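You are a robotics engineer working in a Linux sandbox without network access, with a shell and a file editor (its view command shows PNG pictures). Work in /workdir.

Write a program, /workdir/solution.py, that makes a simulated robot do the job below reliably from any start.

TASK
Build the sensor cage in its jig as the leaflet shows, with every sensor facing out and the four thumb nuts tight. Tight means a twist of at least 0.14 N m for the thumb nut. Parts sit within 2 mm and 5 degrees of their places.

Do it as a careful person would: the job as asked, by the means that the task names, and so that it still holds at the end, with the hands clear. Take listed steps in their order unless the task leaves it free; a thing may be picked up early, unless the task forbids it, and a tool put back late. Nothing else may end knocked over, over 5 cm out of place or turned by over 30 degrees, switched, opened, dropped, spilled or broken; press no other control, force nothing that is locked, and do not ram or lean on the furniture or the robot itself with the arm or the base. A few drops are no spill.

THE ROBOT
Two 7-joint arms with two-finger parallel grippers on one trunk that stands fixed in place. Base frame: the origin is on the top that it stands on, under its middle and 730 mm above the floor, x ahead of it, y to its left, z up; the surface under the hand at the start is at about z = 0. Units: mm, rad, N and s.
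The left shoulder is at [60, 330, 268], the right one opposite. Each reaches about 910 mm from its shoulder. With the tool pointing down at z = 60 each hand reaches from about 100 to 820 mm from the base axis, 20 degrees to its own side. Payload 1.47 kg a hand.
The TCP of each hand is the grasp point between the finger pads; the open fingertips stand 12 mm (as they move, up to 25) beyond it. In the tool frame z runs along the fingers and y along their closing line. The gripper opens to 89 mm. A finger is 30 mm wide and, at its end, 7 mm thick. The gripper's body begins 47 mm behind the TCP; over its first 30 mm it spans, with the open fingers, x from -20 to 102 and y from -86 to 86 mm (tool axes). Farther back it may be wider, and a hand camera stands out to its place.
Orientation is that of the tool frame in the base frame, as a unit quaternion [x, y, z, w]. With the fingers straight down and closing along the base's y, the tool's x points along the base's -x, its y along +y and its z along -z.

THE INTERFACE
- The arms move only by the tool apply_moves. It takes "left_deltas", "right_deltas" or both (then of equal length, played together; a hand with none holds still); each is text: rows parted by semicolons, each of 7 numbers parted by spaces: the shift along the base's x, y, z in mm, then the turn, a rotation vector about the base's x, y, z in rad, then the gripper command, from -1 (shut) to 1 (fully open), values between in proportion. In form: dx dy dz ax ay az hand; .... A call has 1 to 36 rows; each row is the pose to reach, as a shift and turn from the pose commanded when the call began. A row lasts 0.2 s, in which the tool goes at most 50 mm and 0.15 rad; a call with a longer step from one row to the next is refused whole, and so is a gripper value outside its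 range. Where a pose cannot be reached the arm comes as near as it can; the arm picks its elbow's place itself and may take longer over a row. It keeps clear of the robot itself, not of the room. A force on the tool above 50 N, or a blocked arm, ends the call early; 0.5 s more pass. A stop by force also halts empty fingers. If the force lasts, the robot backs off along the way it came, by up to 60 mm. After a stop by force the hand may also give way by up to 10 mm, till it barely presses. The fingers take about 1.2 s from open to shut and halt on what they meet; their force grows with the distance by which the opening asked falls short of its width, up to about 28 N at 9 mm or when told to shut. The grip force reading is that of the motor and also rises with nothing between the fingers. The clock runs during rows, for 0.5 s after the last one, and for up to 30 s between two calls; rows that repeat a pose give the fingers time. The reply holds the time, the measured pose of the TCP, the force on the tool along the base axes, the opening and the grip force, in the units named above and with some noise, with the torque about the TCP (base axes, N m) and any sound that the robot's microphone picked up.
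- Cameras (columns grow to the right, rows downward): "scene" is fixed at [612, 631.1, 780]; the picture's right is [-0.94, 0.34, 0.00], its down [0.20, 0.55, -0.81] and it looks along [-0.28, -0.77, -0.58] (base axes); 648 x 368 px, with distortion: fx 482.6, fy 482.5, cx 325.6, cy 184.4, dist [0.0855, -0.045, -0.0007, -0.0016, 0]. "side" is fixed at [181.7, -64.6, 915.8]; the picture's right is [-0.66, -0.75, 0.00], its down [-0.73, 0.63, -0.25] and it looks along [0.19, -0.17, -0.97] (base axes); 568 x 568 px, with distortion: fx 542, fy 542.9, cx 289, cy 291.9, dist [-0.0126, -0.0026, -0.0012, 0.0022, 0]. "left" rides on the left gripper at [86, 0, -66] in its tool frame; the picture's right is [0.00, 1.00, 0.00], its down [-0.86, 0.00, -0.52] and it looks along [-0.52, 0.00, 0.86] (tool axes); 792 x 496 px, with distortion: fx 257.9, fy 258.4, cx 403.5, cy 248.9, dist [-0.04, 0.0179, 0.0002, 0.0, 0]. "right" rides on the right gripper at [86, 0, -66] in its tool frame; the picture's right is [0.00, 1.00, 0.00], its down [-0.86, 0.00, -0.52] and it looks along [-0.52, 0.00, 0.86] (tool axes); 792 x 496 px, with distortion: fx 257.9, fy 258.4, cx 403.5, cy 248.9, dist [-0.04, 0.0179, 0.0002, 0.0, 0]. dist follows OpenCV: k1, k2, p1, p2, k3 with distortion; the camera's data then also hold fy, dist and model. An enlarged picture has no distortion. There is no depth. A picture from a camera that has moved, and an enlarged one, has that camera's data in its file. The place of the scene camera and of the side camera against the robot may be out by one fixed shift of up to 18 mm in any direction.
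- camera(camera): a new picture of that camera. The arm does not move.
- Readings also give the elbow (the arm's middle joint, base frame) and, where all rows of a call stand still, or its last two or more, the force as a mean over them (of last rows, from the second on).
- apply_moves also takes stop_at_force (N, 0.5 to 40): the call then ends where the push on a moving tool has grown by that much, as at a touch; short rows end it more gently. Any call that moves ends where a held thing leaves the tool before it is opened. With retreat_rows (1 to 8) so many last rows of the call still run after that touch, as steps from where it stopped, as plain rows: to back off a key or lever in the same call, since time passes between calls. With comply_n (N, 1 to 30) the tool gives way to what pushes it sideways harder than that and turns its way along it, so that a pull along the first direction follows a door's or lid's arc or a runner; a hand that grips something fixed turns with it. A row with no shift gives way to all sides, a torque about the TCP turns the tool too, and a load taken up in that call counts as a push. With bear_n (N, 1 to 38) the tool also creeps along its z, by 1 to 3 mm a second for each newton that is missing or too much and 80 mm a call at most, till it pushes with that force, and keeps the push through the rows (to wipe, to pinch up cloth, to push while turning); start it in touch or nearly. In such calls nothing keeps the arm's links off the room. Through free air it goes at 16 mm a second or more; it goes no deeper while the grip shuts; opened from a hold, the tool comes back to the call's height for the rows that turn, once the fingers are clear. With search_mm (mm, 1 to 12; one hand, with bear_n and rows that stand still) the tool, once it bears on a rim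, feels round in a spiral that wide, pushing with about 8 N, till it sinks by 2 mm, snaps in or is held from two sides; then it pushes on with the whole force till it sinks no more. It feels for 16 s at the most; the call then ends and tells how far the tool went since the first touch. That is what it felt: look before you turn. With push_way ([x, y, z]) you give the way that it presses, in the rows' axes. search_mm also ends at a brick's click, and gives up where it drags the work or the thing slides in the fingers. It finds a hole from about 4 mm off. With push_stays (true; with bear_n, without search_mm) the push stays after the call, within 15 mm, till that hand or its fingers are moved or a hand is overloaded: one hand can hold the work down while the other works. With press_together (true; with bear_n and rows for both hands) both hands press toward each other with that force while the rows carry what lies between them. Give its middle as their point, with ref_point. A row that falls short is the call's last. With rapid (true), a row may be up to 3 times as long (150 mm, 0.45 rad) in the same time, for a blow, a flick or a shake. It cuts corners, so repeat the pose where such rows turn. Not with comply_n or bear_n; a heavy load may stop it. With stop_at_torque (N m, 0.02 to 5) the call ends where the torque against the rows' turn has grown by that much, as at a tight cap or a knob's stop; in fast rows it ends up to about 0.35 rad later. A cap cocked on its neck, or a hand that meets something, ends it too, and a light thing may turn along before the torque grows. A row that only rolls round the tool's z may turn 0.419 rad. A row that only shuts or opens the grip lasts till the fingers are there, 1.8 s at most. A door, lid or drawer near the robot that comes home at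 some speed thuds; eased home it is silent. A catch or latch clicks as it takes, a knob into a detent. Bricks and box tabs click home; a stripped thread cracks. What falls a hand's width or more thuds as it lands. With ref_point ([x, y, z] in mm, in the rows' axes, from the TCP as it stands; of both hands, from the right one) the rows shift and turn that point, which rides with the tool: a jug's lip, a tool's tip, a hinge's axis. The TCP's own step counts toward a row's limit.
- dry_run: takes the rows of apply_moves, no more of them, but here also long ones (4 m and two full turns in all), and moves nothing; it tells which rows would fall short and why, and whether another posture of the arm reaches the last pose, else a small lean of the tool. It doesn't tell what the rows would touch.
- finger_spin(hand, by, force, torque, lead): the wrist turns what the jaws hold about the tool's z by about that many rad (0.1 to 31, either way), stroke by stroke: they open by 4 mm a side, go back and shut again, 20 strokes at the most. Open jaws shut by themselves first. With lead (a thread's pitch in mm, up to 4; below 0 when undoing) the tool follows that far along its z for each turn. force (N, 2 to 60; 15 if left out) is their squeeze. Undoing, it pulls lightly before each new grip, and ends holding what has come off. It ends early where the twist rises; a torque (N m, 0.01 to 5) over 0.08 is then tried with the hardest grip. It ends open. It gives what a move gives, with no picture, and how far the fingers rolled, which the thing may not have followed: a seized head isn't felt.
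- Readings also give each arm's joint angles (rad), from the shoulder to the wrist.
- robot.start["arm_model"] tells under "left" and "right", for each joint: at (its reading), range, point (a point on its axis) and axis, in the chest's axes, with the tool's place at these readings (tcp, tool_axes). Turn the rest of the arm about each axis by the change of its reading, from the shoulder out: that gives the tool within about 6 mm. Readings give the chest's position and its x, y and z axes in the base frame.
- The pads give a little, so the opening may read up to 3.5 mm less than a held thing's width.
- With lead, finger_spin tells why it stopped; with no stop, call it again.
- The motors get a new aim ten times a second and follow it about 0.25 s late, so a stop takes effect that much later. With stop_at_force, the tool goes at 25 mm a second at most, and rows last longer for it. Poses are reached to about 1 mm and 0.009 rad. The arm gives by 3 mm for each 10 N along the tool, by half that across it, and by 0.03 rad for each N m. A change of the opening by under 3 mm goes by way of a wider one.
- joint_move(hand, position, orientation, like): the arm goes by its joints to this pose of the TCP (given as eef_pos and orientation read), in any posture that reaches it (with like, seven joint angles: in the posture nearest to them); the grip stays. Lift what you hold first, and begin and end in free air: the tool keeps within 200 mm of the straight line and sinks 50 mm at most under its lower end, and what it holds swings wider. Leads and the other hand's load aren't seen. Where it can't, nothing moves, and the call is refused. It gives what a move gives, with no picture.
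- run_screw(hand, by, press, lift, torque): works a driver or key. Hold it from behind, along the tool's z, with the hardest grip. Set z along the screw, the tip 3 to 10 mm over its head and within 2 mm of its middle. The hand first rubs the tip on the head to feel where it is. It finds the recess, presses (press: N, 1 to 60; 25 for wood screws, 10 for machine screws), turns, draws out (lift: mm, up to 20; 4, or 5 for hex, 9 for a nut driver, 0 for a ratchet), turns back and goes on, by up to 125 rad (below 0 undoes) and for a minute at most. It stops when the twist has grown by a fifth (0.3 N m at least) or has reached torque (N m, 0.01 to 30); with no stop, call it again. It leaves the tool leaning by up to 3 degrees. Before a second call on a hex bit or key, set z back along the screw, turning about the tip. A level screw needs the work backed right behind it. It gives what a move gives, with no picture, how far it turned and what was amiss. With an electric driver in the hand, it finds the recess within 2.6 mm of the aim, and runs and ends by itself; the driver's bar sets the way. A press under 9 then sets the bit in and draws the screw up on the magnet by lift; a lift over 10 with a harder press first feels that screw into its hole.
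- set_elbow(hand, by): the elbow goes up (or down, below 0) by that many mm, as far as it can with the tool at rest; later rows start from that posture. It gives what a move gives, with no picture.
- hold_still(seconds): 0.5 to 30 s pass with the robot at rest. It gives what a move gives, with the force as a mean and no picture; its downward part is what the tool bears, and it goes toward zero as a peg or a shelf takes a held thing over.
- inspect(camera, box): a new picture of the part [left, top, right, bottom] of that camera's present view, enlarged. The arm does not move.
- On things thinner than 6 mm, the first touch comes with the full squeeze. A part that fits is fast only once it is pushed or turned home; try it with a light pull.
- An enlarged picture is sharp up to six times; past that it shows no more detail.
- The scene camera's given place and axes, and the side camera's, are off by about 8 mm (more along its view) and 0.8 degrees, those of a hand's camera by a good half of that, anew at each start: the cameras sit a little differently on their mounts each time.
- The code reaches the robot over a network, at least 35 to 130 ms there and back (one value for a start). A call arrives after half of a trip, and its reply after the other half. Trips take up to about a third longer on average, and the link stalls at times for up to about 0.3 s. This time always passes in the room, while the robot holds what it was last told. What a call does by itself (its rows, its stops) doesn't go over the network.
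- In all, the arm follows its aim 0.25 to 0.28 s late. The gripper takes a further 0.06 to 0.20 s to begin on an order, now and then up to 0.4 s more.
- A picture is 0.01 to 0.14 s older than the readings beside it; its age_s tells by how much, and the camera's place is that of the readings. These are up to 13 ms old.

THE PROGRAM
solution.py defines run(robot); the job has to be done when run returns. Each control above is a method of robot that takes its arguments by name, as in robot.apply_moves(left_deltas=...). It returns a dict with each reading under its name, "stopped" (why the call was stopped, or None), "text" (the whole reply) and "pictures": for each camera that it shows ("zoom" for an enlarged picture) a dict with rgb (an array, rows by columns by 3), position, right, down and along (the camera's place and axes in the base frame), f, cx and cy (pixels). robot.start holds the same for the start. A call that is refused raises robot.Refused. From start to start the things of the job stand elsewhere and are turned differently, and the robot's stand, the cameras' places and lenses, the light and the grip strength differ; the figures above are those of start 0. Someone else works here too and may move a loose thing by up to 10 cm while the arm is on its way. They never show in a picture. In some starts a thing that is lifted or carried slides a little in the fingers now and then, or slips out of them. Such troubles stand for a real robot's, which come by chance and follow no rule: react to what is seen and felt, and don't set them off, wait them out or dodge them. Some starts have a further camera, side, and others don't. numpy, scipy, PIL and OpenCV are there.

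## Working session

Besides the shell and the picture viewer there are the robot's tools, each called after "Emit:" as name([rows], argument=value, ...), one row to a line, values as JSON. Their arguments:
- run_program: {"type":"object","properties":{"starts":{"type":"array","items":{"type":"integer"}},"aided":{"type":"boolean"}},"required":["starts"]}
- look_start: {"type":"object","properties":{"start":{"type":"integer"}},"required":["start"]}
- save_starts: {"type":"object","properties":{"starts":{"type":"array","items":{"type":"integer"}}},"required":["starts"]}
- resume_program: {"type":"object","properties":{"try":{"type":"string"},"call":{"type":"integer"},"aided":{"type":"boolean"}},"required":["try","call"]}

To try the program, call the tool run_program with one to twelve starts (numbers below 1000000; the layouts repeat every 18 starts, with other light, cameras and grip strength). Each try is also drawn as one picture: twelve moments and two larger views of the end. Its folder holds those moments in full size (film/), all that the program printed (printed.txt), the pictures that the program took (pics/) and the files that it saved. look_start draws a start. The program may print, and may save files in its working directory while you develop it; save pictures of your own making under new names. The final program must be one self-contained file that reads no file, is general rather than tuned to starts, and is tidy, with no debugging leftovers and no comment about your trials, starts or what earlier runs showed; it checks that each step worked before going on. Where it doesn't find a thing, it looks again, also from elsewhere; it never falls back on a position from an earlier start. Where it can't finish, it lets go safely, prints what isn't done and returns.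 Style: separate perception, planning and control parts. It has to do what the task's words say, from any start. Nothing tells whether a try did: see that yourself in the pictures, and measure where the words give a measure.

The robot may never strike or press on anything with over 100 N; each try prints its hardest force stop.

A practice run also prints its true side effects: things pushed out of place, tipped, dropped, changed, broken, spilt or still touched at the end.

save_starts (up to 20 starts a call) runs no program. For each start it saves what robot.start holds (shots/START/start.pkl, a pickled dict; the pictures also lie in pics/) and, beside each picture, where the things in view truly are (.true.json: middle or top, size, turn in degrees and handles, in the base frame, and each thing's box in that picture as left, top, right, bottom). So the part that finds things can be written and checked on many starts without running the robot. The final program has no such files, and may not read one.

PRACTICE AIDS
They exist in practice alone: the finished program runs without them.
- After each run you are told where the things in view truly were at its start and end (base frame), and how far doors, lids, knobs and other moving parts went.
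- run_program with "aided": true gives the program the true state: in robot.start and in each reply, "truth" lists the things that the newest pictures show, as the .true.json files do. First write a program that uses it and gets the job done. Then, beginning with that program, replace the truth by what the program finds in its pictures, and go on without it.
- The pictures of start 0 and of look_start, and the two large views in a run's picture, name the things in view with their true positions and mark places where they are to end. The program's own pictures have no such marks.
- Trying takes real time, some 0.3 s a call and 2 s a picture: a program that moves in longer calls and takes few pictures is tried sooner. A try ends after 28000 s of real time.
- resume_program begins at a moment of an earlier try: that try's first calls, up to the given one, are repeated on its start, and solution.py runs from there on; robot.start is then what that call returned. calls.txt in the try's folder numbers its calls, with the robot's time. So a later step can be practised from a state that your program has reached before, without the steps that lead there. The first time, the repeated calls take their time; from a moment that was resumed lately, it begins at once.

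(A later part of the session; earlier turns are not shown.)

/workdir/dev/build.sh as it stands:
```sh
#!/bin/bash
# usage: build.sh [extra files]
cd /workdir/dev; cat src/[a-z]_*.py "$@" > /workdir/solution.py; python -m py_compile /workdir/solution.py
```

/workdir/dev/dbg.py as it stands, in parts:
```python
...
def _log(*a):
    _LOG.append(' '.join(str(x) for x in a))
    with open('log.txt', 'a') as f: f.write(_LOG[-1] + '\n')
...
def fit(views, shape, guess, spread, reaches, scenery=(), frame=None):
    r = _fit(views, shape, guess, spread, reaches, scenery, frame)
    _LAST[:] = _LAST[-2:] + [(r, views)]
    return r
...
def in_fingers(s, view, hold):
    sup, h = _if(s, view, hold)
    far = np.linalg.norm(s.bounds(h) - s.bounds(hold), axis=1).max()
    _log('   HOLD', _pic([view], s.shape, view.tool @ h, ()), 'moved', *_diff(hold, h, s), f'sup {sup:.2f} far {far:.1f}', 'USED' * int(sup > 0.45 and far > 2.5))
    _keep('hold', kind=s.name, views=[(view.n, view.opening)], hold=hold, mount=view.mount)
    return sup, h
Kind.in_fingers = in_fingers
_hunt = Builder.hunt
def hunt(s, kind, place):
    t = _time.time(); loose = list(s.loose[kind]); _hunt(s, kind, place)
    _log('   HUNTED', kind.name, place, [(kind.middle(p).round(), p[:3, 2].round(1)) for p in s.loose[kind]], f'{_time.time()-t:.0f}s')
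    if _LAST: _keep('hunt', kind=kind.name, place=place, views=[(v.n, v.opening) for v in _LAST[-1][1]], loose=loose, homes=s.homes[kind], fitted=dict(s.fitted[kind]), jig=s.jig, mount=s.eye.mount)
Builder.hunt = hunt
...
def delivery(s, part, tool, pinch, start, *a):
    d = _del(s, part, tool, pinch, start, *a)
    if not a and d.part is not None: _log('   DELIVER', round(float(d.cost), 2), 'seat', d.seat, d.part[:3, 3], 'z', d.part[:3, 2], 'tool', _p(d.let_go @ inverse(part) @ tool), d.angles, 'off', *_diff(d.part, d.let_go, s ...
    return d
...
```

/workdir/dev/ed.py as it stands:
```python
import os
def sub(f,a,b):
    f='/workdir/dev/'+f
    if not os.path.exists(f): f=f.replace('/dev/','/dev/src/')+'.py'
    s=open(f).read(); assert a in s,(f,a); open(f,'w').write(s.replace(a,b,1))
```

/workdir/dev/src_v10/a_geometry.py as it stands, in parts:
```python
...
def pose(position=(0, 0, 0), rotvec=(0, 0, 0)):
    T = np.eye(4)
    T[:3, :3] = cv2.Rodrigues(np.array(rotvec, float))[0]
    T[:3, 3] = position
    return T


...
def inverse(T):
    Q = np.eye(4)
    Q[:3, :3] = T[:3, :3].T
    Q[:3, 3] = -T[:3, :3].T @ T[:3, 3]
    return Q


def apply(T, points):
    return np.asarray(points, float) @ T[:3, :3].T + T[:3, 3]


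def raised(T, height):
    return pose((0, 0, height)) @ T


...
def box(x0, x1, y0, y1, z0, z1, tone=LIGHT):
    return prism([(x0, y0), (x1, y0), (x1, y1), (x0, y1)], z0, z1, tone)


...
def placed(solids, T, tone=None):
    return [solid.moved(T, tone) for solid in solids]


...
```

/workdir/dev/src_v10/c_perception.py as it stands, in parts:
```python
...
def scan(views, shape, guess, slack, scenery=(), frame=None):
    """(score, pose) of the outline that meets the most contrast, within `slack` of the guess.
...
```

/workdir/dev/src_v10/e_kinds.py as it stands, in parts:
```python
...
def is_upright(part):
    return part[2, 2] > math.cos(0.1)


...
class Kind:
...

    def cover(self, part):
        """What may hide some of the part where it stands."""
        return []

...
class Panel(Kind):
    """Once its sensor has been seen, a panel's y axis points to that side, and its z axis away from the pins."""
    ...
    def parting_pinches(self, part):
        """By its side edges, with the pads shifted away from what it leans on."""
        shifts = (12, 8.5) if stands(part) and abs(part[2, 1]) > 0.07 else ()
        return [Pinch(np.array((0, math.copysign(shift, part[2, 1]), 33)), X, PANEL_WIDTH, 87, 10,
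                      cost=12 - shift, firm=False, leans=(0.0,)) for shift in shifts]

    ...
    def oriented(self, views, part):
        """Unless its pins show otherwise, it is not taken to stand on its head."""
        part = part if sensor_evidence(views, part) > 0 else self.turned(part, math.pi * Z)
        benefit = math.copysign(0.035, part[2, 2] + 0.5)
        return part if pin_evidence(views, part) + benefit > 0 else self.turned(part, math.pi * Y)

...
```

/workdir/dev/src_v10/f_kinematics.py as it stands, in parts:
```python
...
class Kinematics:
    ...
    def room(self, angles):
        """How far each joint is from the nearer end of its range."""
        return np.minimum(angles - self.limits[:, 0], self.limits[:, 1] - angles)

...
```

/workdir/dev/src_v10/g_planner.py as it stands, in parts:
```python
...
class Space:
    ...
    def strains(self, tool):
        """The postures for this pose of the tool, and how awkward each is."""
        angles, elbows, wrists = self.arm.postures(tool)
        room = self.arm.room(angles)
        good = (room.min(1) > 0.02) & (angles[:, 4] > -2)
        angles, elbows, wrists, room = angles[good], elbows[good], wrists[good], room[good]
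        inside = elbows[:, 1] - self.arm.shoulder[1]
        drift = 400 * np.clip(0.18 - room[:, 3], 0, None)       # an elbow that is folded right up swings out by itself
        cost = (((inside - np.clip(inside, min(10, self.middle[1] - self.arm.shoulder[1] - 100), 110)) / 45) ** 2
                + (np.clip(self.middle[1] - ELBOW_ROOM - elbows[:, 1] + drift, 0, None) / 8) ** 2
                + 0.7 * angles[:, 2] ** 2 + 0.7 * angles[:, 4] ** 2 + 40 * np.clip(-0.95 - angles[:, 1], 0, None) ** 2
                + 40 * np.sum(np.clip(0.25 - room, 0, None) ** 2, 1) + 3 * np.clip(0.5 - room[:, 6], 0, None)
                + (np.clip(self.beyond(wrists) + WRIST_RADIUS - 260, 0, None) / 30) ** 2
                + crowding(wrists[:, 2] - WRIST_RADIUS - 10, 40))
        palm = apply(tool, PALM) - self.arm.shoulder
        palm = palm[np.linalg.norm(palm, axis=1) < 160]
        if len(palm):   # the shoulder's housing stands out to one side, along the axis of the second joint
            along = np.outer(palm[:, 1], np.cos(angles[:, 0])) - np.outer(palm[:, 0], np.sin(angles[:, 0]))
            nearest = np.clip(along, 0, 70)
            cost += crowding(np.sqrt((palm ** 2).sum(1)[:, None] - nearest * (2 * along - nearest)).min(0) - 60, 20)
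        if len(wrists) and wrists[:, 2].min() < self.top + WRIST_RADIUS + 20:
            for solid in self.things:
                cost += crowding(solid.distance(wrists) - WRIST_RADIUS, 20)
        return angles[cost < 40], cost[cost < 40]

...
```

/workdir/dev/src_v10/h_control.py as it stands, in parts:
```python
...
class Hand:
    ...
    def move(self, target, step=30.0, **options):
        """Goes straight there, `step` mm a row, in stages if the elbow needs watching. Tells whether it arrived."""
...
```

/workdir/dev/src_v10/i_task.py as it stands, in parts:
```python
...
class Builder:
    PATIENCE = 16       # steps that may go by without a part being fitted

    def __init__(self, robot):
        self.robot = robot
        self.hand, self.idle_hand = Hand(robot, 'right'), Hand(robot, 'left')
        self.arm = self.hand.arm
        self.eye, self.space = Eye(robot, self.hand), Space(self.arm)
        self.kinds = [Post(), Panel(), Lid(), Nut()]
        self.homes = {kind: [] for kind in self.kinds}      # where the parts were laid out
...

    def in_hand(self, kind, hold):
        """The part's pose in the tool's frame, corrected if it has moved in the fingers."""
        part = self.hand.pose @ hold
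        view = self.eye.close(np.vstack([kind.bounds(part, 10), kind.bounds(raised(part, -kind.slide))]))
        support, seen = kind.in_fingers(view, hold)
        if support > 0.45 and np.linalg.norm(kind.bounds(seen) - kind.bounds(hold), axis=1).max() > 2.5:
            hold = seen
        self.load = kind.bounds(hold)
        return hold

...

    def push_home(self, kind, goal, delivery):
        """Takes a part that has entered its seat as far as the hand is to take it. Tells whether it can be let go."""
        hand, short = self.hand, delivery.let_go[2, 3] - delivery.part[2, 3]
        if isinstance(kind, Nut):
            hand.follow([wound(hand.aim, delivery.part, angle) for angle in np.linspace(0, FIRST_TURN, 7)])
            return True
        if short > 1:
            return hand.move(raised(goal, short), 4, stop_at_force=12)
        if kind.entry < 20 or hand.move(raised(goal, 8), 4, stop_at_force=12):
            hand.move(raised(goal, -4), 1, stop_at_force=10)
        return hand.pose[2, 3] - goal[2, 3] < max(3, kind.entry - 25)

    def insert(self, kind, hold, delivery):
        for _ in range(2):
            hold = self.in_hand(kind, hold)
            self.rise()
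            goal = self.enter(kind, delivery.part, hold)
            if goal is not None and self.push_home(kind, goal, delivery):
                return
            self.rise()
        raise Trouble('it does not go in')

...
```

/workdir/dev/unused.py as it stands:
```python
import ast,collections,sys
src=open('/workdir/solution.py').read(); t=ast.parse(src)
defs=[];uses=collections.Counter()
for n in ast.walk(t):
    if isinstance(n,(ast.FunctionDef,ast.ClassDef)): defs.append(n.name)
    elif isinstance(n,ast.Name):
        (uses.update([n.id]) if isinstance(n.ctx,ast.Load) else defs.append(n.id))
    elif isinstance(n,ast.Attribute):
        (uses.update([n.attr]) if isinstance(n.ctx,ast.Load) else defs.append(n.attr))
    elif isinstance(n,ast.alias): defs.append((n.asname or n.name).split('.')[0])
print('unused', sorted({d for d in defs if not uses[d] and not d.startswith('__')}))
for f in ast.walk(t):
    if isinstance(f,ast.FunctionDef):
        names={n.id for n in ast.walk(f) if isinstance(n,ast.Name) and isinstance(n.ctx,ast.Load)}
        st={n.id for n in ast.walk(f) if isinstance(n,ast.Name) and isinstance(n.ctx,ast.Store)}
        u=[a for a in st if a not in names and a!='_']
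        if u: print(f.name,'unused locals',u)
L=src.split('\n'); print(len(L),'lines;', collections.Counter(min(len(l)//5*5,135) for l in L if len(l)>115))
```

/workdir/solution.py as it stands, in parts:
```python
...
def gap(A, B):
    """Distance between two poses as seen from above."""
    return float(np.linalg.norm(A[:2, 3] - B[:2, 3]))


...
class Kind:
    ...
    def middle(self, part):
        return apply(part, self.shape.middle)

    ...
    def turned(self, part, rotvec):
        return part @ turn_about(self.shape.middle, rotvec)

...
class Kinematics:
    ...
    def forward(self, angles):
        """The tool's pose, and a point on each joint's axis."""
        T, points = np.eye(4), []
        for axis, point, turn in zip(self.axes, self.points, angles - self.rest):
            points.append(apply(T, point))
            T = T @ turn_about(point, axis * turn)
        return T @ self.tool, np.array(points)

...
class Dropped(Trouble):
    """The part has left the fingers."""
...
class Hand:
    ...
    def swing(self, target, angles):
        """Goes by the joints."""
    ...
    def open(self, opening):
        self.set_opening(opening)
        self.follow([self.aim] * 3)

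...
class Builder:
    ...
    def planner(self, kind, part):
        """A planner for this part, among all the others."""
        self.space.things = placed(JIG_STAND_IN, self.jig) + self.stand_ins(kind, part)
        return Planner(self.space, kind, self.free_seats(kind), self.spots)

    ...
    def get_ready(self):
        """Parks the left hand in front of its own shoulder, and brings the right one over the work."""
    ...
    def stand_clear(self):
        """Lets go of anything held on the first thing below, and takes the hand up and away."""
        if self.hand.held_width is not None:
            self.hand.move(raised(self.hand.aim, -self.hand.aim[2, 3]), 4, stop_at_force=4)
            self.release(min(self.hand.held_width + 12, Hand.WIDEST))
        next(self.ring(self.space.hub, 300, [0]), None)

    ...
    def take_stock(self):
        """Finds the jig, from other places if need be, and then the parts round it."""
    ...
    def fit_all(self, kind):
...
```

```bash
cd /workdir/dev; cat > /tmp/e6.py <<'EOF'
from ed import sub
sub('g_planner', "drift = 400 * np.clip(0.18 - room[:, 3], 0, None)       # an elbow that is folded right up swings out by itself",
                 "drift = 7000 * np.clip(0.18 - room[:, 3], 0, None) ** 2     # an elbow folded right up swings out by itself")
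sub('e_kinds', "shifts = (12, 8.5) if", "shifts = (14, 8.5) if")
sub('e_kinds', "cost=12 - shift", "cost=14 - shift")
sub('e_kinds', "math.copysign(0.035, part[2, 2] + 0.5)", "math.copysign(0.04 if is_upright(part) else 0.1, part[2, 2] + 0.5)")
sub('i_task', "PATIENCE = 16 ", "PATIENCE = 30 ")
sub('e_kinds', '''    def cover(self, part):
        """What may hide''', '''    def in_fingers_again(self, view, hold):
        """The same, for a part that has failed to go into its seat."""
        return self.in_fingers(view, hold)

    def cover(self, part):
        """What may hide''')
sub('e_kinds', '''    def cover(self, part):
        return placed([box(-46''', '''    def in_fingers_again(self, view, hold):
        """Held by its edges, it may have sagged."""
        if abs(hold[1, 1]) > 0.7:
            return self.in_fingers(view, hold)
        frame = view.tool @ pose(5 * Z)
        start = scan([view], self.shape, view.tool @ hold, (4, 0.7, 4, 0, 0.2, 0), frame=frame)[1]
        support, part = fit([view], self.shape, start, (2, 0.7, 2, 0.01, 0.1, 0.01), (3, 2, 1, 0.6), frame=frame)
        return support, inverse(view.tool) @ part

    def cover(self, part):
        return placed([box(-46''')
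sub('i_task', '''    def in_hand(self, kind, hold):
''', '''    def in_hand(self, kind, hold, again=False):
''')
sub('i_task', "support, seen = kind.in_fingers(view, hold)", "support, seen = (kind.in_fingers_again if again else kind.in_fingers)(view, hold)")
sub('i_task', '''        for _ in range(2):
            hold = self.in_hand(kind, hold)
''', '''        for again in (False, True):
            hold = self.in_hand(kind, hold, again)
''')
sub('i_task', '''    def push_home(self''', '''    def is_guided(self, seat):
        """Whether the held part is stopped both ways across its seat, as it is by the slots."""
        hand, aim = self.hand, self.hand.aim
        is_free = any(hand.move(pose(side * seat[:3, 1]) @ aim, 0.7, stop_at_force=3) for side in (5, -5))
        hand.move(aim, 2)
        return not is_free

    def push_home(self''')
sub('i_task', "return hand.move(raised(goal, short), 4, stop_at_force=12)\n", "return hand.move(raised(goal, short), 4, stop_at_force=12) and self.is_guided(delivery.part)\n")
sub('dbg.py', "Kind.in_fingers = in_fingers\n", '''Kind.in_fingers = in_fingers
_ifa = Panel.in_fingers_again
def in_fingers_again(s, view, hold):
    sup, h = _ifa(s, view, hold); _log('   AGAIN', apply(inverse(hold), h[:3, 3]), f'sup {sup:.2f}'); return sup, h
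Panel.in_fingers_again = in_fingers_again
''')
EOF
PYTHONPATH=. python /tmp/e6.py && ./build.sh && python unused.py; awk 'length>120' src/*.py; nproc; cat fake.py | head -50; cp fake_out.txt /tmp/fake_old.txt; tail -20 fake_out.txt
```

```text
unused ['_', 'run']
2155 lines; Counter({115: 24, 120: 2})
2
# offline check of planning over all layouts, from the true places
from lib import *
class R:
    Refused=RuntimeError
def builder(s):
    R.start=pickle.load(open(f'/workdir/shots/{s}/start.pkl','rb'))
    b=Builder(R); b.jig=upright(*JIGS[s]); b.space.middle=b.jig[:3,3]
    T=truth(s)
    for k in b.kinds:
        h={'corner post':38,'sensor panel':35,'slip ring panel':17,'thumb nut':6}[k.name]
        b.loose[k]=[upright(t['centre'][0],t['centre'][1],t['centre'][2]-h,math.radians(t['yaw'])) for t in T if t['name']==k.name]
    b.spots=[(0,tuple(b.jig[:3,3]+(140,0,0)))]
    b.hand.angles=np.array([0,-.5,0,2.6,0,1,0])
    return b
if __name__=='__main__':
  for s in map(int,sys.argv[1:]):
    b=builder(s); t0=time.time(); out=[]
    for k in b.kinds:
        out.append('|')
        while b.loose[k]:
            part=b.loose[k].pop(0); P=b.planner(k,part)
            c,p=P.plan(part,b.hand.angles)
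            if p is None: out.append(f'FAIL{part[:2,3]}'); continue
            d=P.delivery(p.part,p.tool,p.pinch,p.angles)

            n=len(P.looks(part,b.hand.angles))
            a0,a1=p.angles,d.angles; load=k.bounds(inverse(p.tool)@p.part)
            up=b.space.visit([b.space.over(p.tool,load)],a0)[1]
            h=len(next(b.space.routes(up if up is not None else a0,a1,load)))
            if d.seat is None: b.loose[k].insert(0,d.part)
            else: b.fitted[k][d.seat]=d.part
            out.append(f"{c:.1f}{'F'*int(a0[4]>2)}{'f'*int(a1[4]>2)}{'L'*round(tilt_of(p.tool)/.27)}{'h'*h}{'!'*(2-n)}{'S'*(d.seat is None)}{'j'*int(min(a0[1],a1[1])<-1.15)}")
            b.hand.angles=a1
    print(s,*out,f'{time.time()-t0:.0f}s',flush=True)
0 | 1.4 1.4 1.8 2.4 | 1.0 2.6 6.5 9.2 | 6.1L | 2.2 1.9 2.8 6.9 34s
1 | 1.3 1.4 2.0 2.2 | 4.0 3.7 6.8 7.9 | 4.5L | 2.0 3.1 5.8L 3.3 29s
2 | 1.4 1.6 2.0 2.1h | 3.6 4.2 7.9 9.5L | 6.8LL | 2.1 2.1 2.6 2.9 43s
3 | 1.3 1.8 1.8 2.0 | 8.0 6.4 7.8 6.8 | 1.6 | 3.5 4.6 2.3 2.6 44s
4 | 1.5 1.4 1.6 1.9h | 1.1 2.6 6.2 9.0 | 4.5L | 4.2 4.3 2.7 8.6LL 29s
5 | 1.3 1.4 1.7 1.9 | 1.7 2.2 5.1 5.4 | 5.9Lh | 2.0 2.2 2.7 3.8 37s
6 | 1.3 1.5hh 1.8 2.1h | 1.5 2.2 5.1 5.5 | 7.2LL | 2.7 2.2 2.8 2.9 29s
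7 | 1.5 1.3 1.8 1.9h | 1.2 2.4 5.7 6.7 | 4.3L | 6.5 2.7 5.0L 2.7 39s
8 | 1.3 1.5 2.6 2.3 | 3.0 3.5 6.1 7.7 | 4.6L | 1.8 9.9L 4.6L 2.1 35s
9 | 1.3 1.3 1.9 2.2 | 1.3 2.8 6.5 8.5 | 6.0Lhh | 2.3 4.3L 2.6 2.9 39s
10 | 1.1 1.3 2.5 2.3 | 1.7 3.7 7.1 10.3 | 5.4L | 2.2 2.7 7.6LL 8.1 29s
11 | 1.7 2.1 3.8 4.4L | 2.6 6.2 7.2 8.1 | 7.3LL | 2.0 2.8 4.2L 4.4L 35s
12 | 1.3 1.6 3.8 4.7L | 4.8 8.2L 9.2L 10.7 | 6.9LL | 2.2 3.1 4.3L 7.1LL 51s
13 | 3.3L 3.4L 5.6L 5.4L | 2.2 6.8L 9.4LL 13.6L | 4.6Lhh | 2.5 9.0LLhh 3.2 5.4L 55s
14 | 1.3 1.2 1.7 1.9h | 2.0 3.4 7.2 8.5 | 3.9L | 4.8L 2.2 1.9 3.3h 44s
15 | 1.3 1.3 1.8 2.0hh | 1.4 2.8 6.3 7.6 | 5.3L | 2.1 2.8 2.7 4.2 39s
16 | 1.6 1.5 2.3 2.4 | 1.3 2.5 5.7 6.5 | 7.9LL | 2.0 2.0 3.7 5.4L 44s
17 | 1.3 1.4 1.8 2.5 | 1.8 3.3 6.7 9.1 | 6.1L | 1.8 2.6 3.1 3.6 36s
```

```bash
cd /workdir/dev; export OMP_NUM_THREADS=1; (python fake.py 0 1 2 3 4 5 6 7 8 > /tmp/fa.txt 2>&1 &) ; python fake.py 9 10 11 12 13 14 15 16 17 > /tmp/fb.txt 2>&1; sleep 5; cat /tmp/fa.txt /tmp/fb.txt
```

```text
0 | 1.4 1.4 1.8 2.4 | 1.0 2.6 6.5 9.2 | 6.1L | 2.2 1.9 2.8 7.2 12s
1 | 1.3 1.4 2.0 2.2 | 4.0 3.7 6.8 7.9 | 4.5L | 2.0 3.1 5.6L 3.3 12s
2 | 1.4 1.6 2.0 2.1h | 3.6 4.2 7.9 9.5L | 6.8LL | 2.1 2.1 2.6 2.9 14s
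3 | 1.3 1.8 1.8 2.0 | 8.0 6.4 7.8 6.8 | 1.6 | 3.5 4.6 2.3 2.6 14s
4 | 1.5 1.4 1.6 1.9h | 1.1 2.6 6.2 9.0 | 4.5L | 4.2 4.3 2.7 8.5LL 10s
5 | 1.3 1.4 1.7 1.9 | 1.7 2.2 5.1 5.4 | 5.9Lh | 2.0 2.2 2.7 3.8 12s
6 | 1.3 1.5hh 1.8 2.1h | 1.5 2.2 5.1 5.5 | 7.2LL | 2.7 2.2 2.8 2.9 10s
7 | 1.5 1.3 1.8 1.9h | 1.2 2.4 5.7 6.7 | 4.3L | 7.1 2.7 4.8L 2.7 15s
8 | 1.3 1.5 2.6 2.3 | 3.0 3.5 6.1 7.7 | 4.6L | 1.8 9.8L 4.1L 2.1 15s
9 | 1.3 1.3 1.9 2.2 | 1.3 2.8 6.5 8.5 | 6.0Lhh | 2.3 4.3L 2.7 2.9 15s
10 | 1.1 1.3 2.5 2.3 | 1.7 3.7 7.1 10.3 | 5.4L | 2.2 2.7 7.4LL 8.0 12s
11 | 1.7 2.1 3.8 4.4L | 2.6 6.2 7.3 8.1 | 7.3LL | 2.0 2.8 4.1L 4.3L 18s
12 | 1.3 1.6 3.8 4.7L | 4.7 8.3L 9.2L 10.7 | 6.9LL | 2.2 3.1 4.2L 7.1LL 18s
13 | 3.3L 3.4L 5.6L 5.4L | 2.2 6.8L 9.4LL 13.6L | 4.6Lhh | 2.5 8.7LLhh 3.2 5.2L 19s
14 | 1.3 1.2 1.7 1.9h | 2.0 3.4 7.2 8.5 | 3.9L | 4.6L 2.2 1.9 3.3h 15s
15 | 1.3 1.3 1.8 2.0hh | 1.4 2.8 6.3 7.6 | 5.3L | 2.1 2.8 2.7 4.2 14s
16 | 1.6 1.5 2.3 2.4 | 1.3 2.5 5.7 6.5 | 7.9LL | 2.0 2.0 3.7 5.4L 16s
17 | 1.3 1.4 1.8 2.5 | 1.8 3.3 6.7 9.1 | 6.1L | 1.8 2.6 3.1 3.6 12s
```

```bash
cd /workdir/dev; cp -r src src_v11; cat > x15.py <<'EOF'


_deliver = Builder.deliver; _STAGED = set()
def _deliver2(s, kind, planner, hold, pinch):
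    n = len(s.fitted[kind]); part = s.hand.pose @ hold
    others = [p for p in s.loose[kind][1:] if is_upright(p) and gap(p, part) > 20]
    if not isinstance(kind, (Panel, Lid)) or (kind.name, n) in _STAGED or (isinstance(kind, Panel) and pinch.width > 3) or gap(part, s.jig) < 90:
        return _deliver(s, kind, planner, hold, pinch)
    _STAGED.add((kind.name, n)); rng = np.random.default_rng(int(abs(part[0, 3]) * 100))
    if n == 1 and others:
        other = min(others, key=lambda p: gap(p, part)); side = np.sign(apply(inverse(other), part[:3, 3])[1])
        goal = other @ pose((rng.uniform(-12, 12), side * rng.uniform(11, 20), 20), (side * 0.09, 0, 0))
        if goal[:3, 1] @ part[:3, 1] < 0: goal = kind.turned(goal, math.pi * Z)
        tool = goal @ inverse(hold); _log('   STAGED', kind.middle(goal))
        s.hand.move(raised(tool, s.hand.aim[2, 3] - tool[2, 3])); s.hand.move(tool, 15, stop_at_force=8); s.hand.open(10); s.hand.move(raised(tool, 60))
    elif n == 3 or isinstance(kind, Lid):
        d = planner.delivery(part, s.hand.pose, pinch, s.hand.angles)
        q = s.hand.angles + rng.uniform(0.1, 0.9) * (d.angles - s.hand.angles)
        s.hand.swing(s.arm.forward(q)[0], q); _log('   STAGED', kind.middle(s.hand.pose @ hold)); s.hand.open(pinch.width + 8)
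    else:
        return _deliver(s, kind, planner, hold, pinch)
    raise Dropped('staged')
Builder.deliver = _deliver2
def _x(robot):
    b = Builder(robot); b.get_ready(); b.take_stock()
    for k in b.kinds[:3]: b.fit_all(k)
    b.stand_clear()
_run = _x
EOF
./build.sh dbg.py x15.py && tail -3 ../solution.py; grep -c is_guided ../solution.py
```

```text
    for k in b.kinds[:3]: b.fit_all(k)
    b.stand_clear()
_run = _x
2
```

Emit:
run_program(starts=[201,206,209,211,204,208])

```text
start 201: the program ran to its end; ended at 1206 s after 614 calls; force stops 0; side effects: none; picture: runs/038_start201/film.png
truly, at the start (base frame, mm): corner post middle [358.0, 49.0, 46.0], turned -90.0 degrees; sensor panel middle [305.0, -405.0, 41.0], turned -64.0 degrees; corner post middle [358.0, 1.0, 46.0], turned -90.0 degrees; sensor panel middle [337.0, -389.0, 41.0], turned -64.0 degrees; corner post middle [410.0, 49.0, 46.0], turned -90.0 degrees; sensor panel middle [369.0, -373.0, 41.0], turned -64.0 degrees; corner post middle [410.0, 1.0, 46.0], turned -90.0 degrees; sensor panel middle [402.0, -358.0, 41.0], turned -64.0 degrees; slip ring panel middle [478.0, -172.0, 17.0], turned -158.0 degrees; thumb nut middle [181.0, -30.0, 6.0], turned -53.0 degrees; thumb nut middle [217.0, -150.0, 6.0], turned -177.0 degrees; thumb nut middle [258.0, 1.0, 14.0], turned 171.0 degrees; thumb nut middle [476.0, 51.0, 6.0], turned -92.0 degrees; tape measure middle [516.0, -435.0, 33.0], turned -170.0 degrees; panel rack middle [356.0, -380.0, 10.0], turned -64.0 degrees; insulating tape middle [616.0, -430.0, 10.0], turned 110.0 degrees
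truly, at the end (base frame, mm): corner post middle [292.0, -106.0, 48.0], turned -90.0 degrees; sensor panel middle [336.0, -196.0, 50.0], turned -179.0 degrees; corner post middle [292.0, -194.0, 48.0], turned -90.0 degrees; sensor panel middle [335.0, -103.0, 50.0], turned -180.0 degrees; corner post middle [380.0, -105.0, 48.0], turned -90.0 degrees; sensor panel middle [290.0, -150.0, 50.0], turned -90.0 degrees; corner post middle [380.0, -194.0, 48.0], turned -91.0 degrees; sensor panel middle [382.0, -149.0, 50.0], turned 91.0 degrees; slip ring panel middle [337.0, -150.0, 103.0], turned 0.0 degrees; thumb nut middle [181.0, -30.0, 6.0], turned -53.0 degrees; thumb nut middle [217.0, -150.0, 6.0], turned -177.0 degrees; thumb nut middle [258.0, 1.0, 14.0], turned 171.0 degrees; thumb nut middle [476.0, 51.0, 6.0], turned -92.0 degrees; cage base middle [336.0, -150.0, 52.0], turned -90.0 degrees; voltage regulator middle [341.0, 242.0, 20.0], turned 0.0 degrees; gyro module middle [407.0, 242.0, 15.0], turned -90.0 degrees
A sensor panel slipped out of the fingers.
Trouble with a sensor panel: the fingers did not shut on it.
Putting the sensor panel back: it does not go in.
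A sensor panel slipped out of the fingers.
A sensor panel slipped out of the fingers.
A sensor panel slipped out of the fingers.
A slip ring panel slipped out of the fingers.
real 1274 s; cpu 274 troubles 7 blocked 0

start 206: the program ran to its end; ended at 1755 s after 900 calls; force stops 0; side effects: none; picture: runs/038_start206/film.png
truly, at the start (base frame, mm): corner post middle [420.0, -146.0, 46.0], turned -97.0 degrees; sensor panel middle [327.0, -563.0, 41.0], turned -83.0 degrees; corner post middle [414.0, -194.0, 46.0], turned -97.0 degrees; sensor panel middle [362.0, -558.0, 41.0], turned -83.0 degrees; corner post middle [471.0, -152.0, 46.0], turned -97.0 degrees; sensor panel middle [398.0, -554.0, 41.0], turned -83.0 degrees; corner post middle [466.0, -200.0, 46.0], turned -97.0 degrees; sensor panel middle [434.0, -549.0, 41.0], turned -83.0 degrees; slip ring panel middle [167.0, -468.0, 17.0], turned -167.0 degrees; thumb nut middle [474.0, -303.0, 6.0], turned 66.0 degrees; thumb nut middle [214.0, -350.0, 6.0], turned -106.0 degrees; thumb nut middle [227.0, -208.0, 6.0], turned 157.0 degrees; thumb nut middle [472.0, -258.0, 6.0], turned -152.0 degrees; motor driver module middle [407.0, -12.0, 21.0], turned 0.0 degrees; gyro module middle [407.0, 42.0, 15.0], turned -90.0 degrees; purple blade fuse middle [341.0, -12.0, 19.0], turned -90.0 degrees
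truly, at the end (base frame, mm): corner post middle [380.0, -394.0, 48.0], turned -90.0 degrees; sensor panel middle [337.0, -396.0, 50.0], turned 0.0 degrees; corner post middle [292.0, -394.0, 48.0], turned -90.0 degrees; sensor panel middle [337.0, -304.0, 50.0], turned 179.0 degrees; corner post middle [380.0, -306.0, 48.0], turned -88.0 degrees; sensor panel middle [290.0, -350.0, 50.0], turned -90.0 degrees; corner post middle [292.0, -306.0, 48.0], turned -91.0 degrees; sensor panel middle [382.0, -350.0, 50.0], turned 90.0 degrees; slip ring panel middle [324.0, -376.0, 103.0], turned -96.0 degrees; thumb nut middle [474.0, -303.0, 6.0], turned 66.0 degrees; thumb nut middle [214.0, -350.0, 6.0], turned -106.0 degrees; thumb nut middle [227.0, -208.0, 6.0], turned 157.0 degrees; thumb nut middle [472.0, -258.0, 6.0], turned -152.0 degrees; panel rack middle [380.0, -556.0, 10.0], turned -84.0 degrees; tape measure middle [516.0, -635.0, 33.0], turned -170.0 degrees; cage base middle [336.0, -350.0, 52.0], turned -90.0 degrees
A sensor panel slipped out of the fingers.
Trouble with a sensor panel: the fingers did not shut on it.
Putting the sensor panel back: it does not go in.
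Putting the sensor panel back: it does not go in.
A sensor panel slipped out of the fingers.
A sensor panel slipped out of the fingers.
A slip ring panel slipped out of the fingers.
Trouble with a slip ring panel: it is not where it was expected.
Trouble with a slip ring panel: it is not where it was expected.
Trouble with a slip ring panel: it is not where it was expected.
Trouble with a slip ring panel: it is not where it was expected.
Trouble with a slip ring panel: it is not where it was expected.
Trouble with a slip ring panel: it is not where it was expected.
eback (most recent call last):
  File "solution.py", line 2285, in run
    try: _run(_Spy(robot))
         ~~~~^^^^^^^^^^^^^
  File "solution.py", line 2314, in _x
    for k in b.kinds[:3]: b.fit_all(k)
                          ~~~~~~~~~^^^
  File "solution.py", line 2120, in fit_all
    raise Trouble(f'a {kind.name} could not be fitted')
<run_path>.Trouble: a slip ring panel could not be fitted

real 1925 s; cpu 518 troubles 14 blocked 0

start 209: the program ran to its end; ended at 1818 s after 804 calls; force stops 0; side effects: none; picture: runs/038_start209/film.png
truly, at the start (base frame, mm): corner post middle [204.0, -104.0, 46.0], turned -67.0 degrees; sensor panel middle [282.0, -508.0, 41.0], turned -86.0 degrees; corner post middle [223.0, -149.0, 46.0], turned -67.0 degrees; sensor panel middle [318.0, -506.0, 41.0], turned -86.0 degrees; corner post middle [252.0, -84.0, 46.0], turned -67.0 degrees; sensor panel middle [354.0, -504.0, 41.0], turned -86.0 degrees; corner post middle [270.0, -129.0, 46.0], turned -67.0 degrees; sensor panel middle [390.0, -501.0, 41.0], turned -86.0 degrees; slip ring panel middle [99.0, -449.0, 17.0], turned 178.0 degrees; thumb nut middle [349.0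, -144.0, 6.0], turned 98.0 degrees; thumb nut middle [388.0, -57.0, 6.0], turned -18.0 degrees; thumb nut middle [398.0, -263.0, 6.0], turned -64.0 degrees; thumb nut middle [364.0, -416.0, 6.0], turned 121.0 degrees; motor driver module middle [357.0, 38.0, 21.0], turned 0.0 degrees; insulating tape middle [586.0, -20.0, 10.0], turned 165.0 degrees; gyro module middle [357.0, 92.0, 15.0], turned -90.0 degrees
truly, at the end (base frame, mm): corner post middle [331.0, -256.0, 48.0], turned -90.0 degrees; sensor panel middle [287.0, -347.0, 50.0], turned 0.0 degrees; corner post middle [331.0, -344.0, 48.0], turned -89.0 degrees; sensor panel middle [287.0, -254.0, 50.0], turned 180.0 degrees; corner post middle [242.0, -256.0, 48.0], turned -90.0 degrees; sensor panel middle [240.0, -300.0, 50.0], turned -90.0 degrees; corner post middle [242.0, -344.0, 48.0], turned -90.0 degrees; sensor panel middle [333.0, -300.0, 50.0], turned 90.0 degrees; slip ring panel middle [287.0, -300.0, 103.0], turned -90.0 degrees; thumb nut middle [349.0, -144.0, 6.0], turned 98.0 degrees; thumb nut middle [388.0, -57.0, 6.0], turned -18.0 degrees; thumb nut middle [398.0, -263.0, 6.0], turned -64.0 degrees; thumb nut middle [365.0, -416.0, 6.0], turned 121.0 degrees; cage base middle [286.0, -300.0, 52.0], turned -90.0 degrees; cage leaflet middle [602.0, -293.0, 133.0], turned -87.0 degrees; panel rack middle [338.0, -503.0, 10.0], turned -86.0 degrees
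A sensor panel slipped out of the fingers.
Trouble with a sensor panel: the fingers did not shut on it.
Trouble with a sensor panel: it is no longer there.
Putting the sensor panel back: the arm found no way there.
Putting the sensor panel back: it does not go in.
Trouble with a sensor panel: it is not where it was expected.
Trouble with a sensor panel: the fingers did not shut on it.
A sensor panel slipped out of the fingers.
A sensor panel slipped out of the fingers.
Putting the sensor panel back: it does not go in.
A slip ring panel slipped out of the fingers.
A slip ring panel slipped out of the fingers.
A slip ring panel slipped out of the fingers.
real 1945 s; cpu 480 troubles 13 blocked 0

start 211: the program ran to its end; ended at 1393 s after 630 calls; force stops 0; side effects: none; picture: runs/038_start211/film.png
truly, at the start (base frame, mm): corner post middle [220.0, -168.0, 46.0], turned -71.0 degrees; sensor panel middle [333.0, -472.0, 41.0], turned -96.0 degrees; corner post middle [235.0, -214.0, 46.0], turned -71.0 degrees; sensor panel middle [368.0, -476.0, 41.0], turned -96.0 degrees; corner post middle [269.0, -152.0, 46.0], turned -71.0 degrees; sensor panel middle [404.0, -480.0, 41.0], turned -96.0 degrees; corner post middle [284.0, -197.0, 46.0], turned -71.0 degrees; sensor panel middle [440.0, -483.0, 41.0], turned -96.0 degrees; slip ring panel middle [6.0, -526.0, 17.0], turned -130.0 degrees; thumb nut middle [366.0, -350.0, 6.0], turned -20.0 degrees; thumb nut middle [31.0, -238.0, 6.0], turned -100.0 degrees; thumb nut middle [427.0, -223.0, 6.0], turned 168.0 degrees; thumb nut middle [362.0, -188.0, 6.0], turned -126.0 degrees; motor driver module middle [307.0, -12.0, 21.0], turned 0.0 degrees; gyro module middle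 [307.0, 42.0, 15.0], turned -90.0 degrees; purple blade fuse middle [241.0, -12.0, 19.0], turned -90.0 degrees
truly, at the end (base frame, mm): corner post middle [280.0, -395.0, 48.0], turned -90.0 degrees; sensor panel middle [241.0, -353.0, 94.0], turned -93.0 degrees; corner post middle [280.0, -306.0, 48.0], turned -91.0 degrees; sensor panel middle [237.0, -397.0, 50.0], turned 0.0 degrees; corner post middle [192.0, -306.0, 48.0], turned -89.0 degrees; sensor panel middle [237.0, -303.0, 50.0], turned 180.0 degrees; corner post middle [192.0, -395.0, 48.0], turned -90.0 degrees; sensor panel middle [282.0, -350.0, 50.0], turned 90.0 degrees; slip ring panel middle [6.0, -526.0, 17.0], turned -130.0 degrees; thumb nut middle [366.0, -350.0, 6.0], turned -20.0 degrees; thumb nut middle [31.0, -238.0, 6.0], turned -100.0 degrees; thumb nut middle [427.0, -223.0, 6.0], turned 168.0 degrees; thumb nut middle [362.0, -188.0, 6.0], turned -126.0 degrees; panel rack middle [387.0, -478.0, 10.0], turned -96.0 degrees; tape measure middle [416.0, -635.0, 33.0], turned -170.0 degrees; cage base middle [236.0, -350.0, 52.0], turned -90.0 degrees
A sensor panel slipped out of the fingers.
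Trouble with a sensor panel: the fingers did not shut on it.
A sensor panel slipped out of the fingers.
Trouble with a sensor panel: it is not where it was expected.
Trouble with a sensor panel: it is not where it was expected.
Trouble with a sensor panel: it is not where it was expected.
Trouble with a sensor panel: it is not where it was expected.
Trouble with a sensor panel: it is not where it was expected.
Trouble with a sensor panel: it is not where it was expected.
Trouble with a sensor panel: it is not where it was expected.
Trouble with a sensor panel: it is not where it was expected.
Trouble with a sensor panel: it is not where it was expected.
Trouble with a sensor panel: the fingers did not shut on it.
Trouble with a sensor panel: it is not where it was expected.
Trouble with a sensor panel: it is not where it was expected.
raceback (most recent call last):
  File "solution.py", line 2285, in run
    try: _run(_Spy(robot))
         ~~~~^^^^^^^^^^^^^
  File "solution.py", line 2314, in _x
    for k in b.kinds[:3]: b.fit_all(k)
                          ~~~~~~~~~^^^
  File "solution.py", line 2120, in fit_all
    raise Trouble(f'a {kind.name} could not be fitted')
<run_path>.Trouble: a sensor panel could not be fitted

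real 1717 s; cpu 560 troubles 16 blocked 0

start 204: the program ran to its end; ended at 2074 s after 957 calls; force stops 4, the hardest at 50 N; side effects: none; picture: runs/038_start204/film.png
truly, at the start (base frame, mm): corner post middle [388.0, 59.0, 46.0], turned -105.0 degrees; sensor panel middle [321.0, -312.0, 41.0], turned -92.0 degrees; corner post middle [375.0, 13.0, 46.0], turned -105.0 degrees; sensor panel middle [357.0, -313.0, 41.0], turned -92.0 degrees; corner post middle [438.0, 46.0, 46.0], turned -105.0 degrees; sensor panel middle [393.0, -315.0, 41.0], turned -92.0 degrees; corner post middle [426.0, -1.0, 46.0], turned -105.0 degrees; sensor panel middle [429.0, -316.0, 41.0], turned -92.0 degrees; slip ring panel middle [196.0, -377.0, 17.0], turned -86.0 degrees; thumb nut middle [437.0, -121.0, 6.0], turned 3.0 degrees; thumb nut middle [503.0, -219.0, 6.0], turned 32.0 degrees; thumb nut middle [496.0, -166.0, 6.0], turned -37.0 degrees; thumb nut middle [353.0, 85.0, 14.0], turned -136.0 degrees; peg board middle [361.0, 42.0, 12.0], turned -105.0 degrees; tape measure middle [516.0, -435.0, 33.0], turned -170.0 degrees; panel rack middle [379.0, -314.0, 10.0], turned -92.0 degrees
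truly, at the end (base frame, mm): corner post middle [292.0, -106.0, 48.0], turned -89.0 degrees; sensor panel middle [337.0, -104.0, 50.0], turned 180.0 degrees; corner post middle [292.0, -195.0, 48.0], turned 180.0 degrees; sensor panel middle [336.0, -197.0, 50.0], turned 0.0 degrees; corner post middle [380.0, -106.0, 48.0], turned -91.0 degrees; sensor panel middle [290.0, -150.0, 50.0], turned -90.0 degrees; corner post middle [380.0, -194.0, 48.0], turned -89.0 degrees; sensor panel middle [383.0, -150.0, 50.0], turned 90.0 degrees; slip ring panel middle [337.0, -150.0, 103.0], turned -90.0 degrees; thumb nut middle [437.0, -121.0, 6.0], turned 3.0 degrees; thumb nut middle [503.0, -219.0, 6.0], turned 32.0 degrees; thumb nut middle [496.0, -166.0, 6.0], turned -37.0 degrees; thumb nut middle [352.0, 85.0, 14.0], turned -136.0 degrees; cage base middle [336.0, -150.0, 52.0], turned -90.0 degrees; voltage regulator middle [341.0, 242.0, 20.0], turned 0.0 degrees; gyro module middle [407.0, 242.0, 15.0], turned -90.0 degrees
A sensor panel slipped out of the fingers.
Trouble with a sensor panel: the fingers did not shut on it.
Putting the sensor panel back: it does not go in.
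Trouble with a sensor panel: the fingers did not shut on it.
Trouble with a sensor panel: the fingers did not get there.
Trouble with a sensor panel: it is not where it was expected.
Trouble with a sensor panel: it does not come away freely.
Trouble with a sensor panel: the hand did not get through.
Trouble with a sensor panel: it does not come away freely.
A sensor panel slipped out of the fingers.
Putting the sensor panel back: it does not go in.
Trouble with a sensor panel: it is not where it was expected.
A slip ring panel slipped out of the fingers.
real 2193 s; cpu 601 troubles 13 blocked 2 hardest press of base, trunk or arm so far: 54 N

start 208: the program ran to its end; ended at 2236 s after 1086 calls; force stops 0; side effects: none; picture: runs/038_start208/film.png
truly, at the start (base frame, mm): corner post middle [462.0, -183.0, 46.0], turned -90.0 degrees; sensor panel middle [413.0, -530.0, 41.0], turned -94.0 degrees; corner post middle [461.0, -231.0, 46.0], turned -90.0 degrees; sensor panel middle [449.0, -532.0, 41.0], turned -94.0 degrees; corner post middle [514.0, -183.0, 46.0], turned -90.0 degrees; sensor panel middle [485.0, -534.0, 41.0], turned -94.0 degrees; corner post middle [513.0, -231.0, 46.0], turned -90.0 degrees; sensor panel middle [521.0, -536.0, 41.0], turned -94.0 degrees; slip ring panel middle [146.0, -462.0, 17.0], turned -130.0 degrees; thumb nut middle [288.0, -487.0, 6.0], turned -178.0 degrees; thumb nut middle [520.0, -56.0, 6.0], turned 80.0 degrees; thumb nut middle [190.0, -314.0, 6.0], turned 100.0 degrees; thumb nut middle [252.0, -398.0, 6.0], turned 24.0 degrees; panel rack middle [470.0, -533.0, 10.0], turned -94.0 degrees; tape measure middle [516.0, -635.0, 33.0], turned -170.0 degrees; motor driver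 module middle [407.0, -12.0, 21.0], turned 0.0 degrees
truly, at the end (base frame, mm): corner post middle [380.0, -394.0, 48.0], turned -88.0 degrees; sensor panel middle [336.0, -304.0, 50.0], turned -180.0 degrees; corner post middle [292.0, -394.0, 48.0], turned -92.0 degrees; sensor panel middle [337.0, -396.0, 50.0], turned 0.0 degrees; corner post middle [380.0, -306.0, 48.0], turned -88.0 degrees; sensor panel middle [290.0, -350.0, 50.0], turned -89.0 degrees; corner post middle [292.0, -306.0, 48.0], turned -90.0 degrees; sensor panel middle [382.0, -350.0, 50.0], turned 90.0 degrees; slip ring panel middle [305.0, -426.0, 66.0], turned -150.0 degrees; thumb nut middle [288.0, -487.0, 6.0], turned -178.0 degrees; thumb nut middle [520.0, -56.0, 6.0], turned 80.0 degrees; thumb nut middle [190.0, -314.0, 6.0], turned 100.0 degrees; thumb nut middle [252.0, -398.0, 6.0], turned 24.0 degrees; cage base middle [336.0, -350.0, 52.0], turned -90.0 degrees; cage leaflet middle [681.0, -354.0, 133.0], turned -89.0 degrees; peg board middle [440.0, -207.0, 12.0], turned -90.0 degrees
A sensor panel slipped out of the fingers.
Trouble with a sensor panel: it is no longer there.
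Trouble with a sensor panel: it is no longer there.
Trouble with a sensor panel: the fingers did not shut on it.
Trouble with a sensor panel: it is not where it was expected.
Putting the sensor panel back: it does not go in.
Trouble with a sensor panel: it is not where it was expected.
Putting the sensor panel back: it does not go in.
A sensor panel slipped out of the fingers.
Trouble with a sensor panel: it is not where it was expected.
A slip ring panel slipped out of the fingers.
Trouble with a slip ring panel: it is not where it was expected.
Trouble with a slip ring panel: it is not where it was expected.
Trouble with a slip ring panel: it is not where it was expected.
Trouble with a slip ring panel: it is not where it was expected.
eback (most recent call last):
  File "solution.py", line 2285, in run
    try: _run(_Spy(robot))
         ~~~~^^^^^^^^^^^^^
  File "solution.py", line 2314, in _x
    for k in b.kinds[:3]: b.fit_all(k)
                          ~~~~~~~~~^^^
  File "solution.py", line 2120, in fit_all
    raise Trouble(f'a {kind.name} could not be fitted')
<run_path>.Trouble: a slip ring panel could not be fitted

real 2356 s; cpu 666 troubles 16 blocked 0
```

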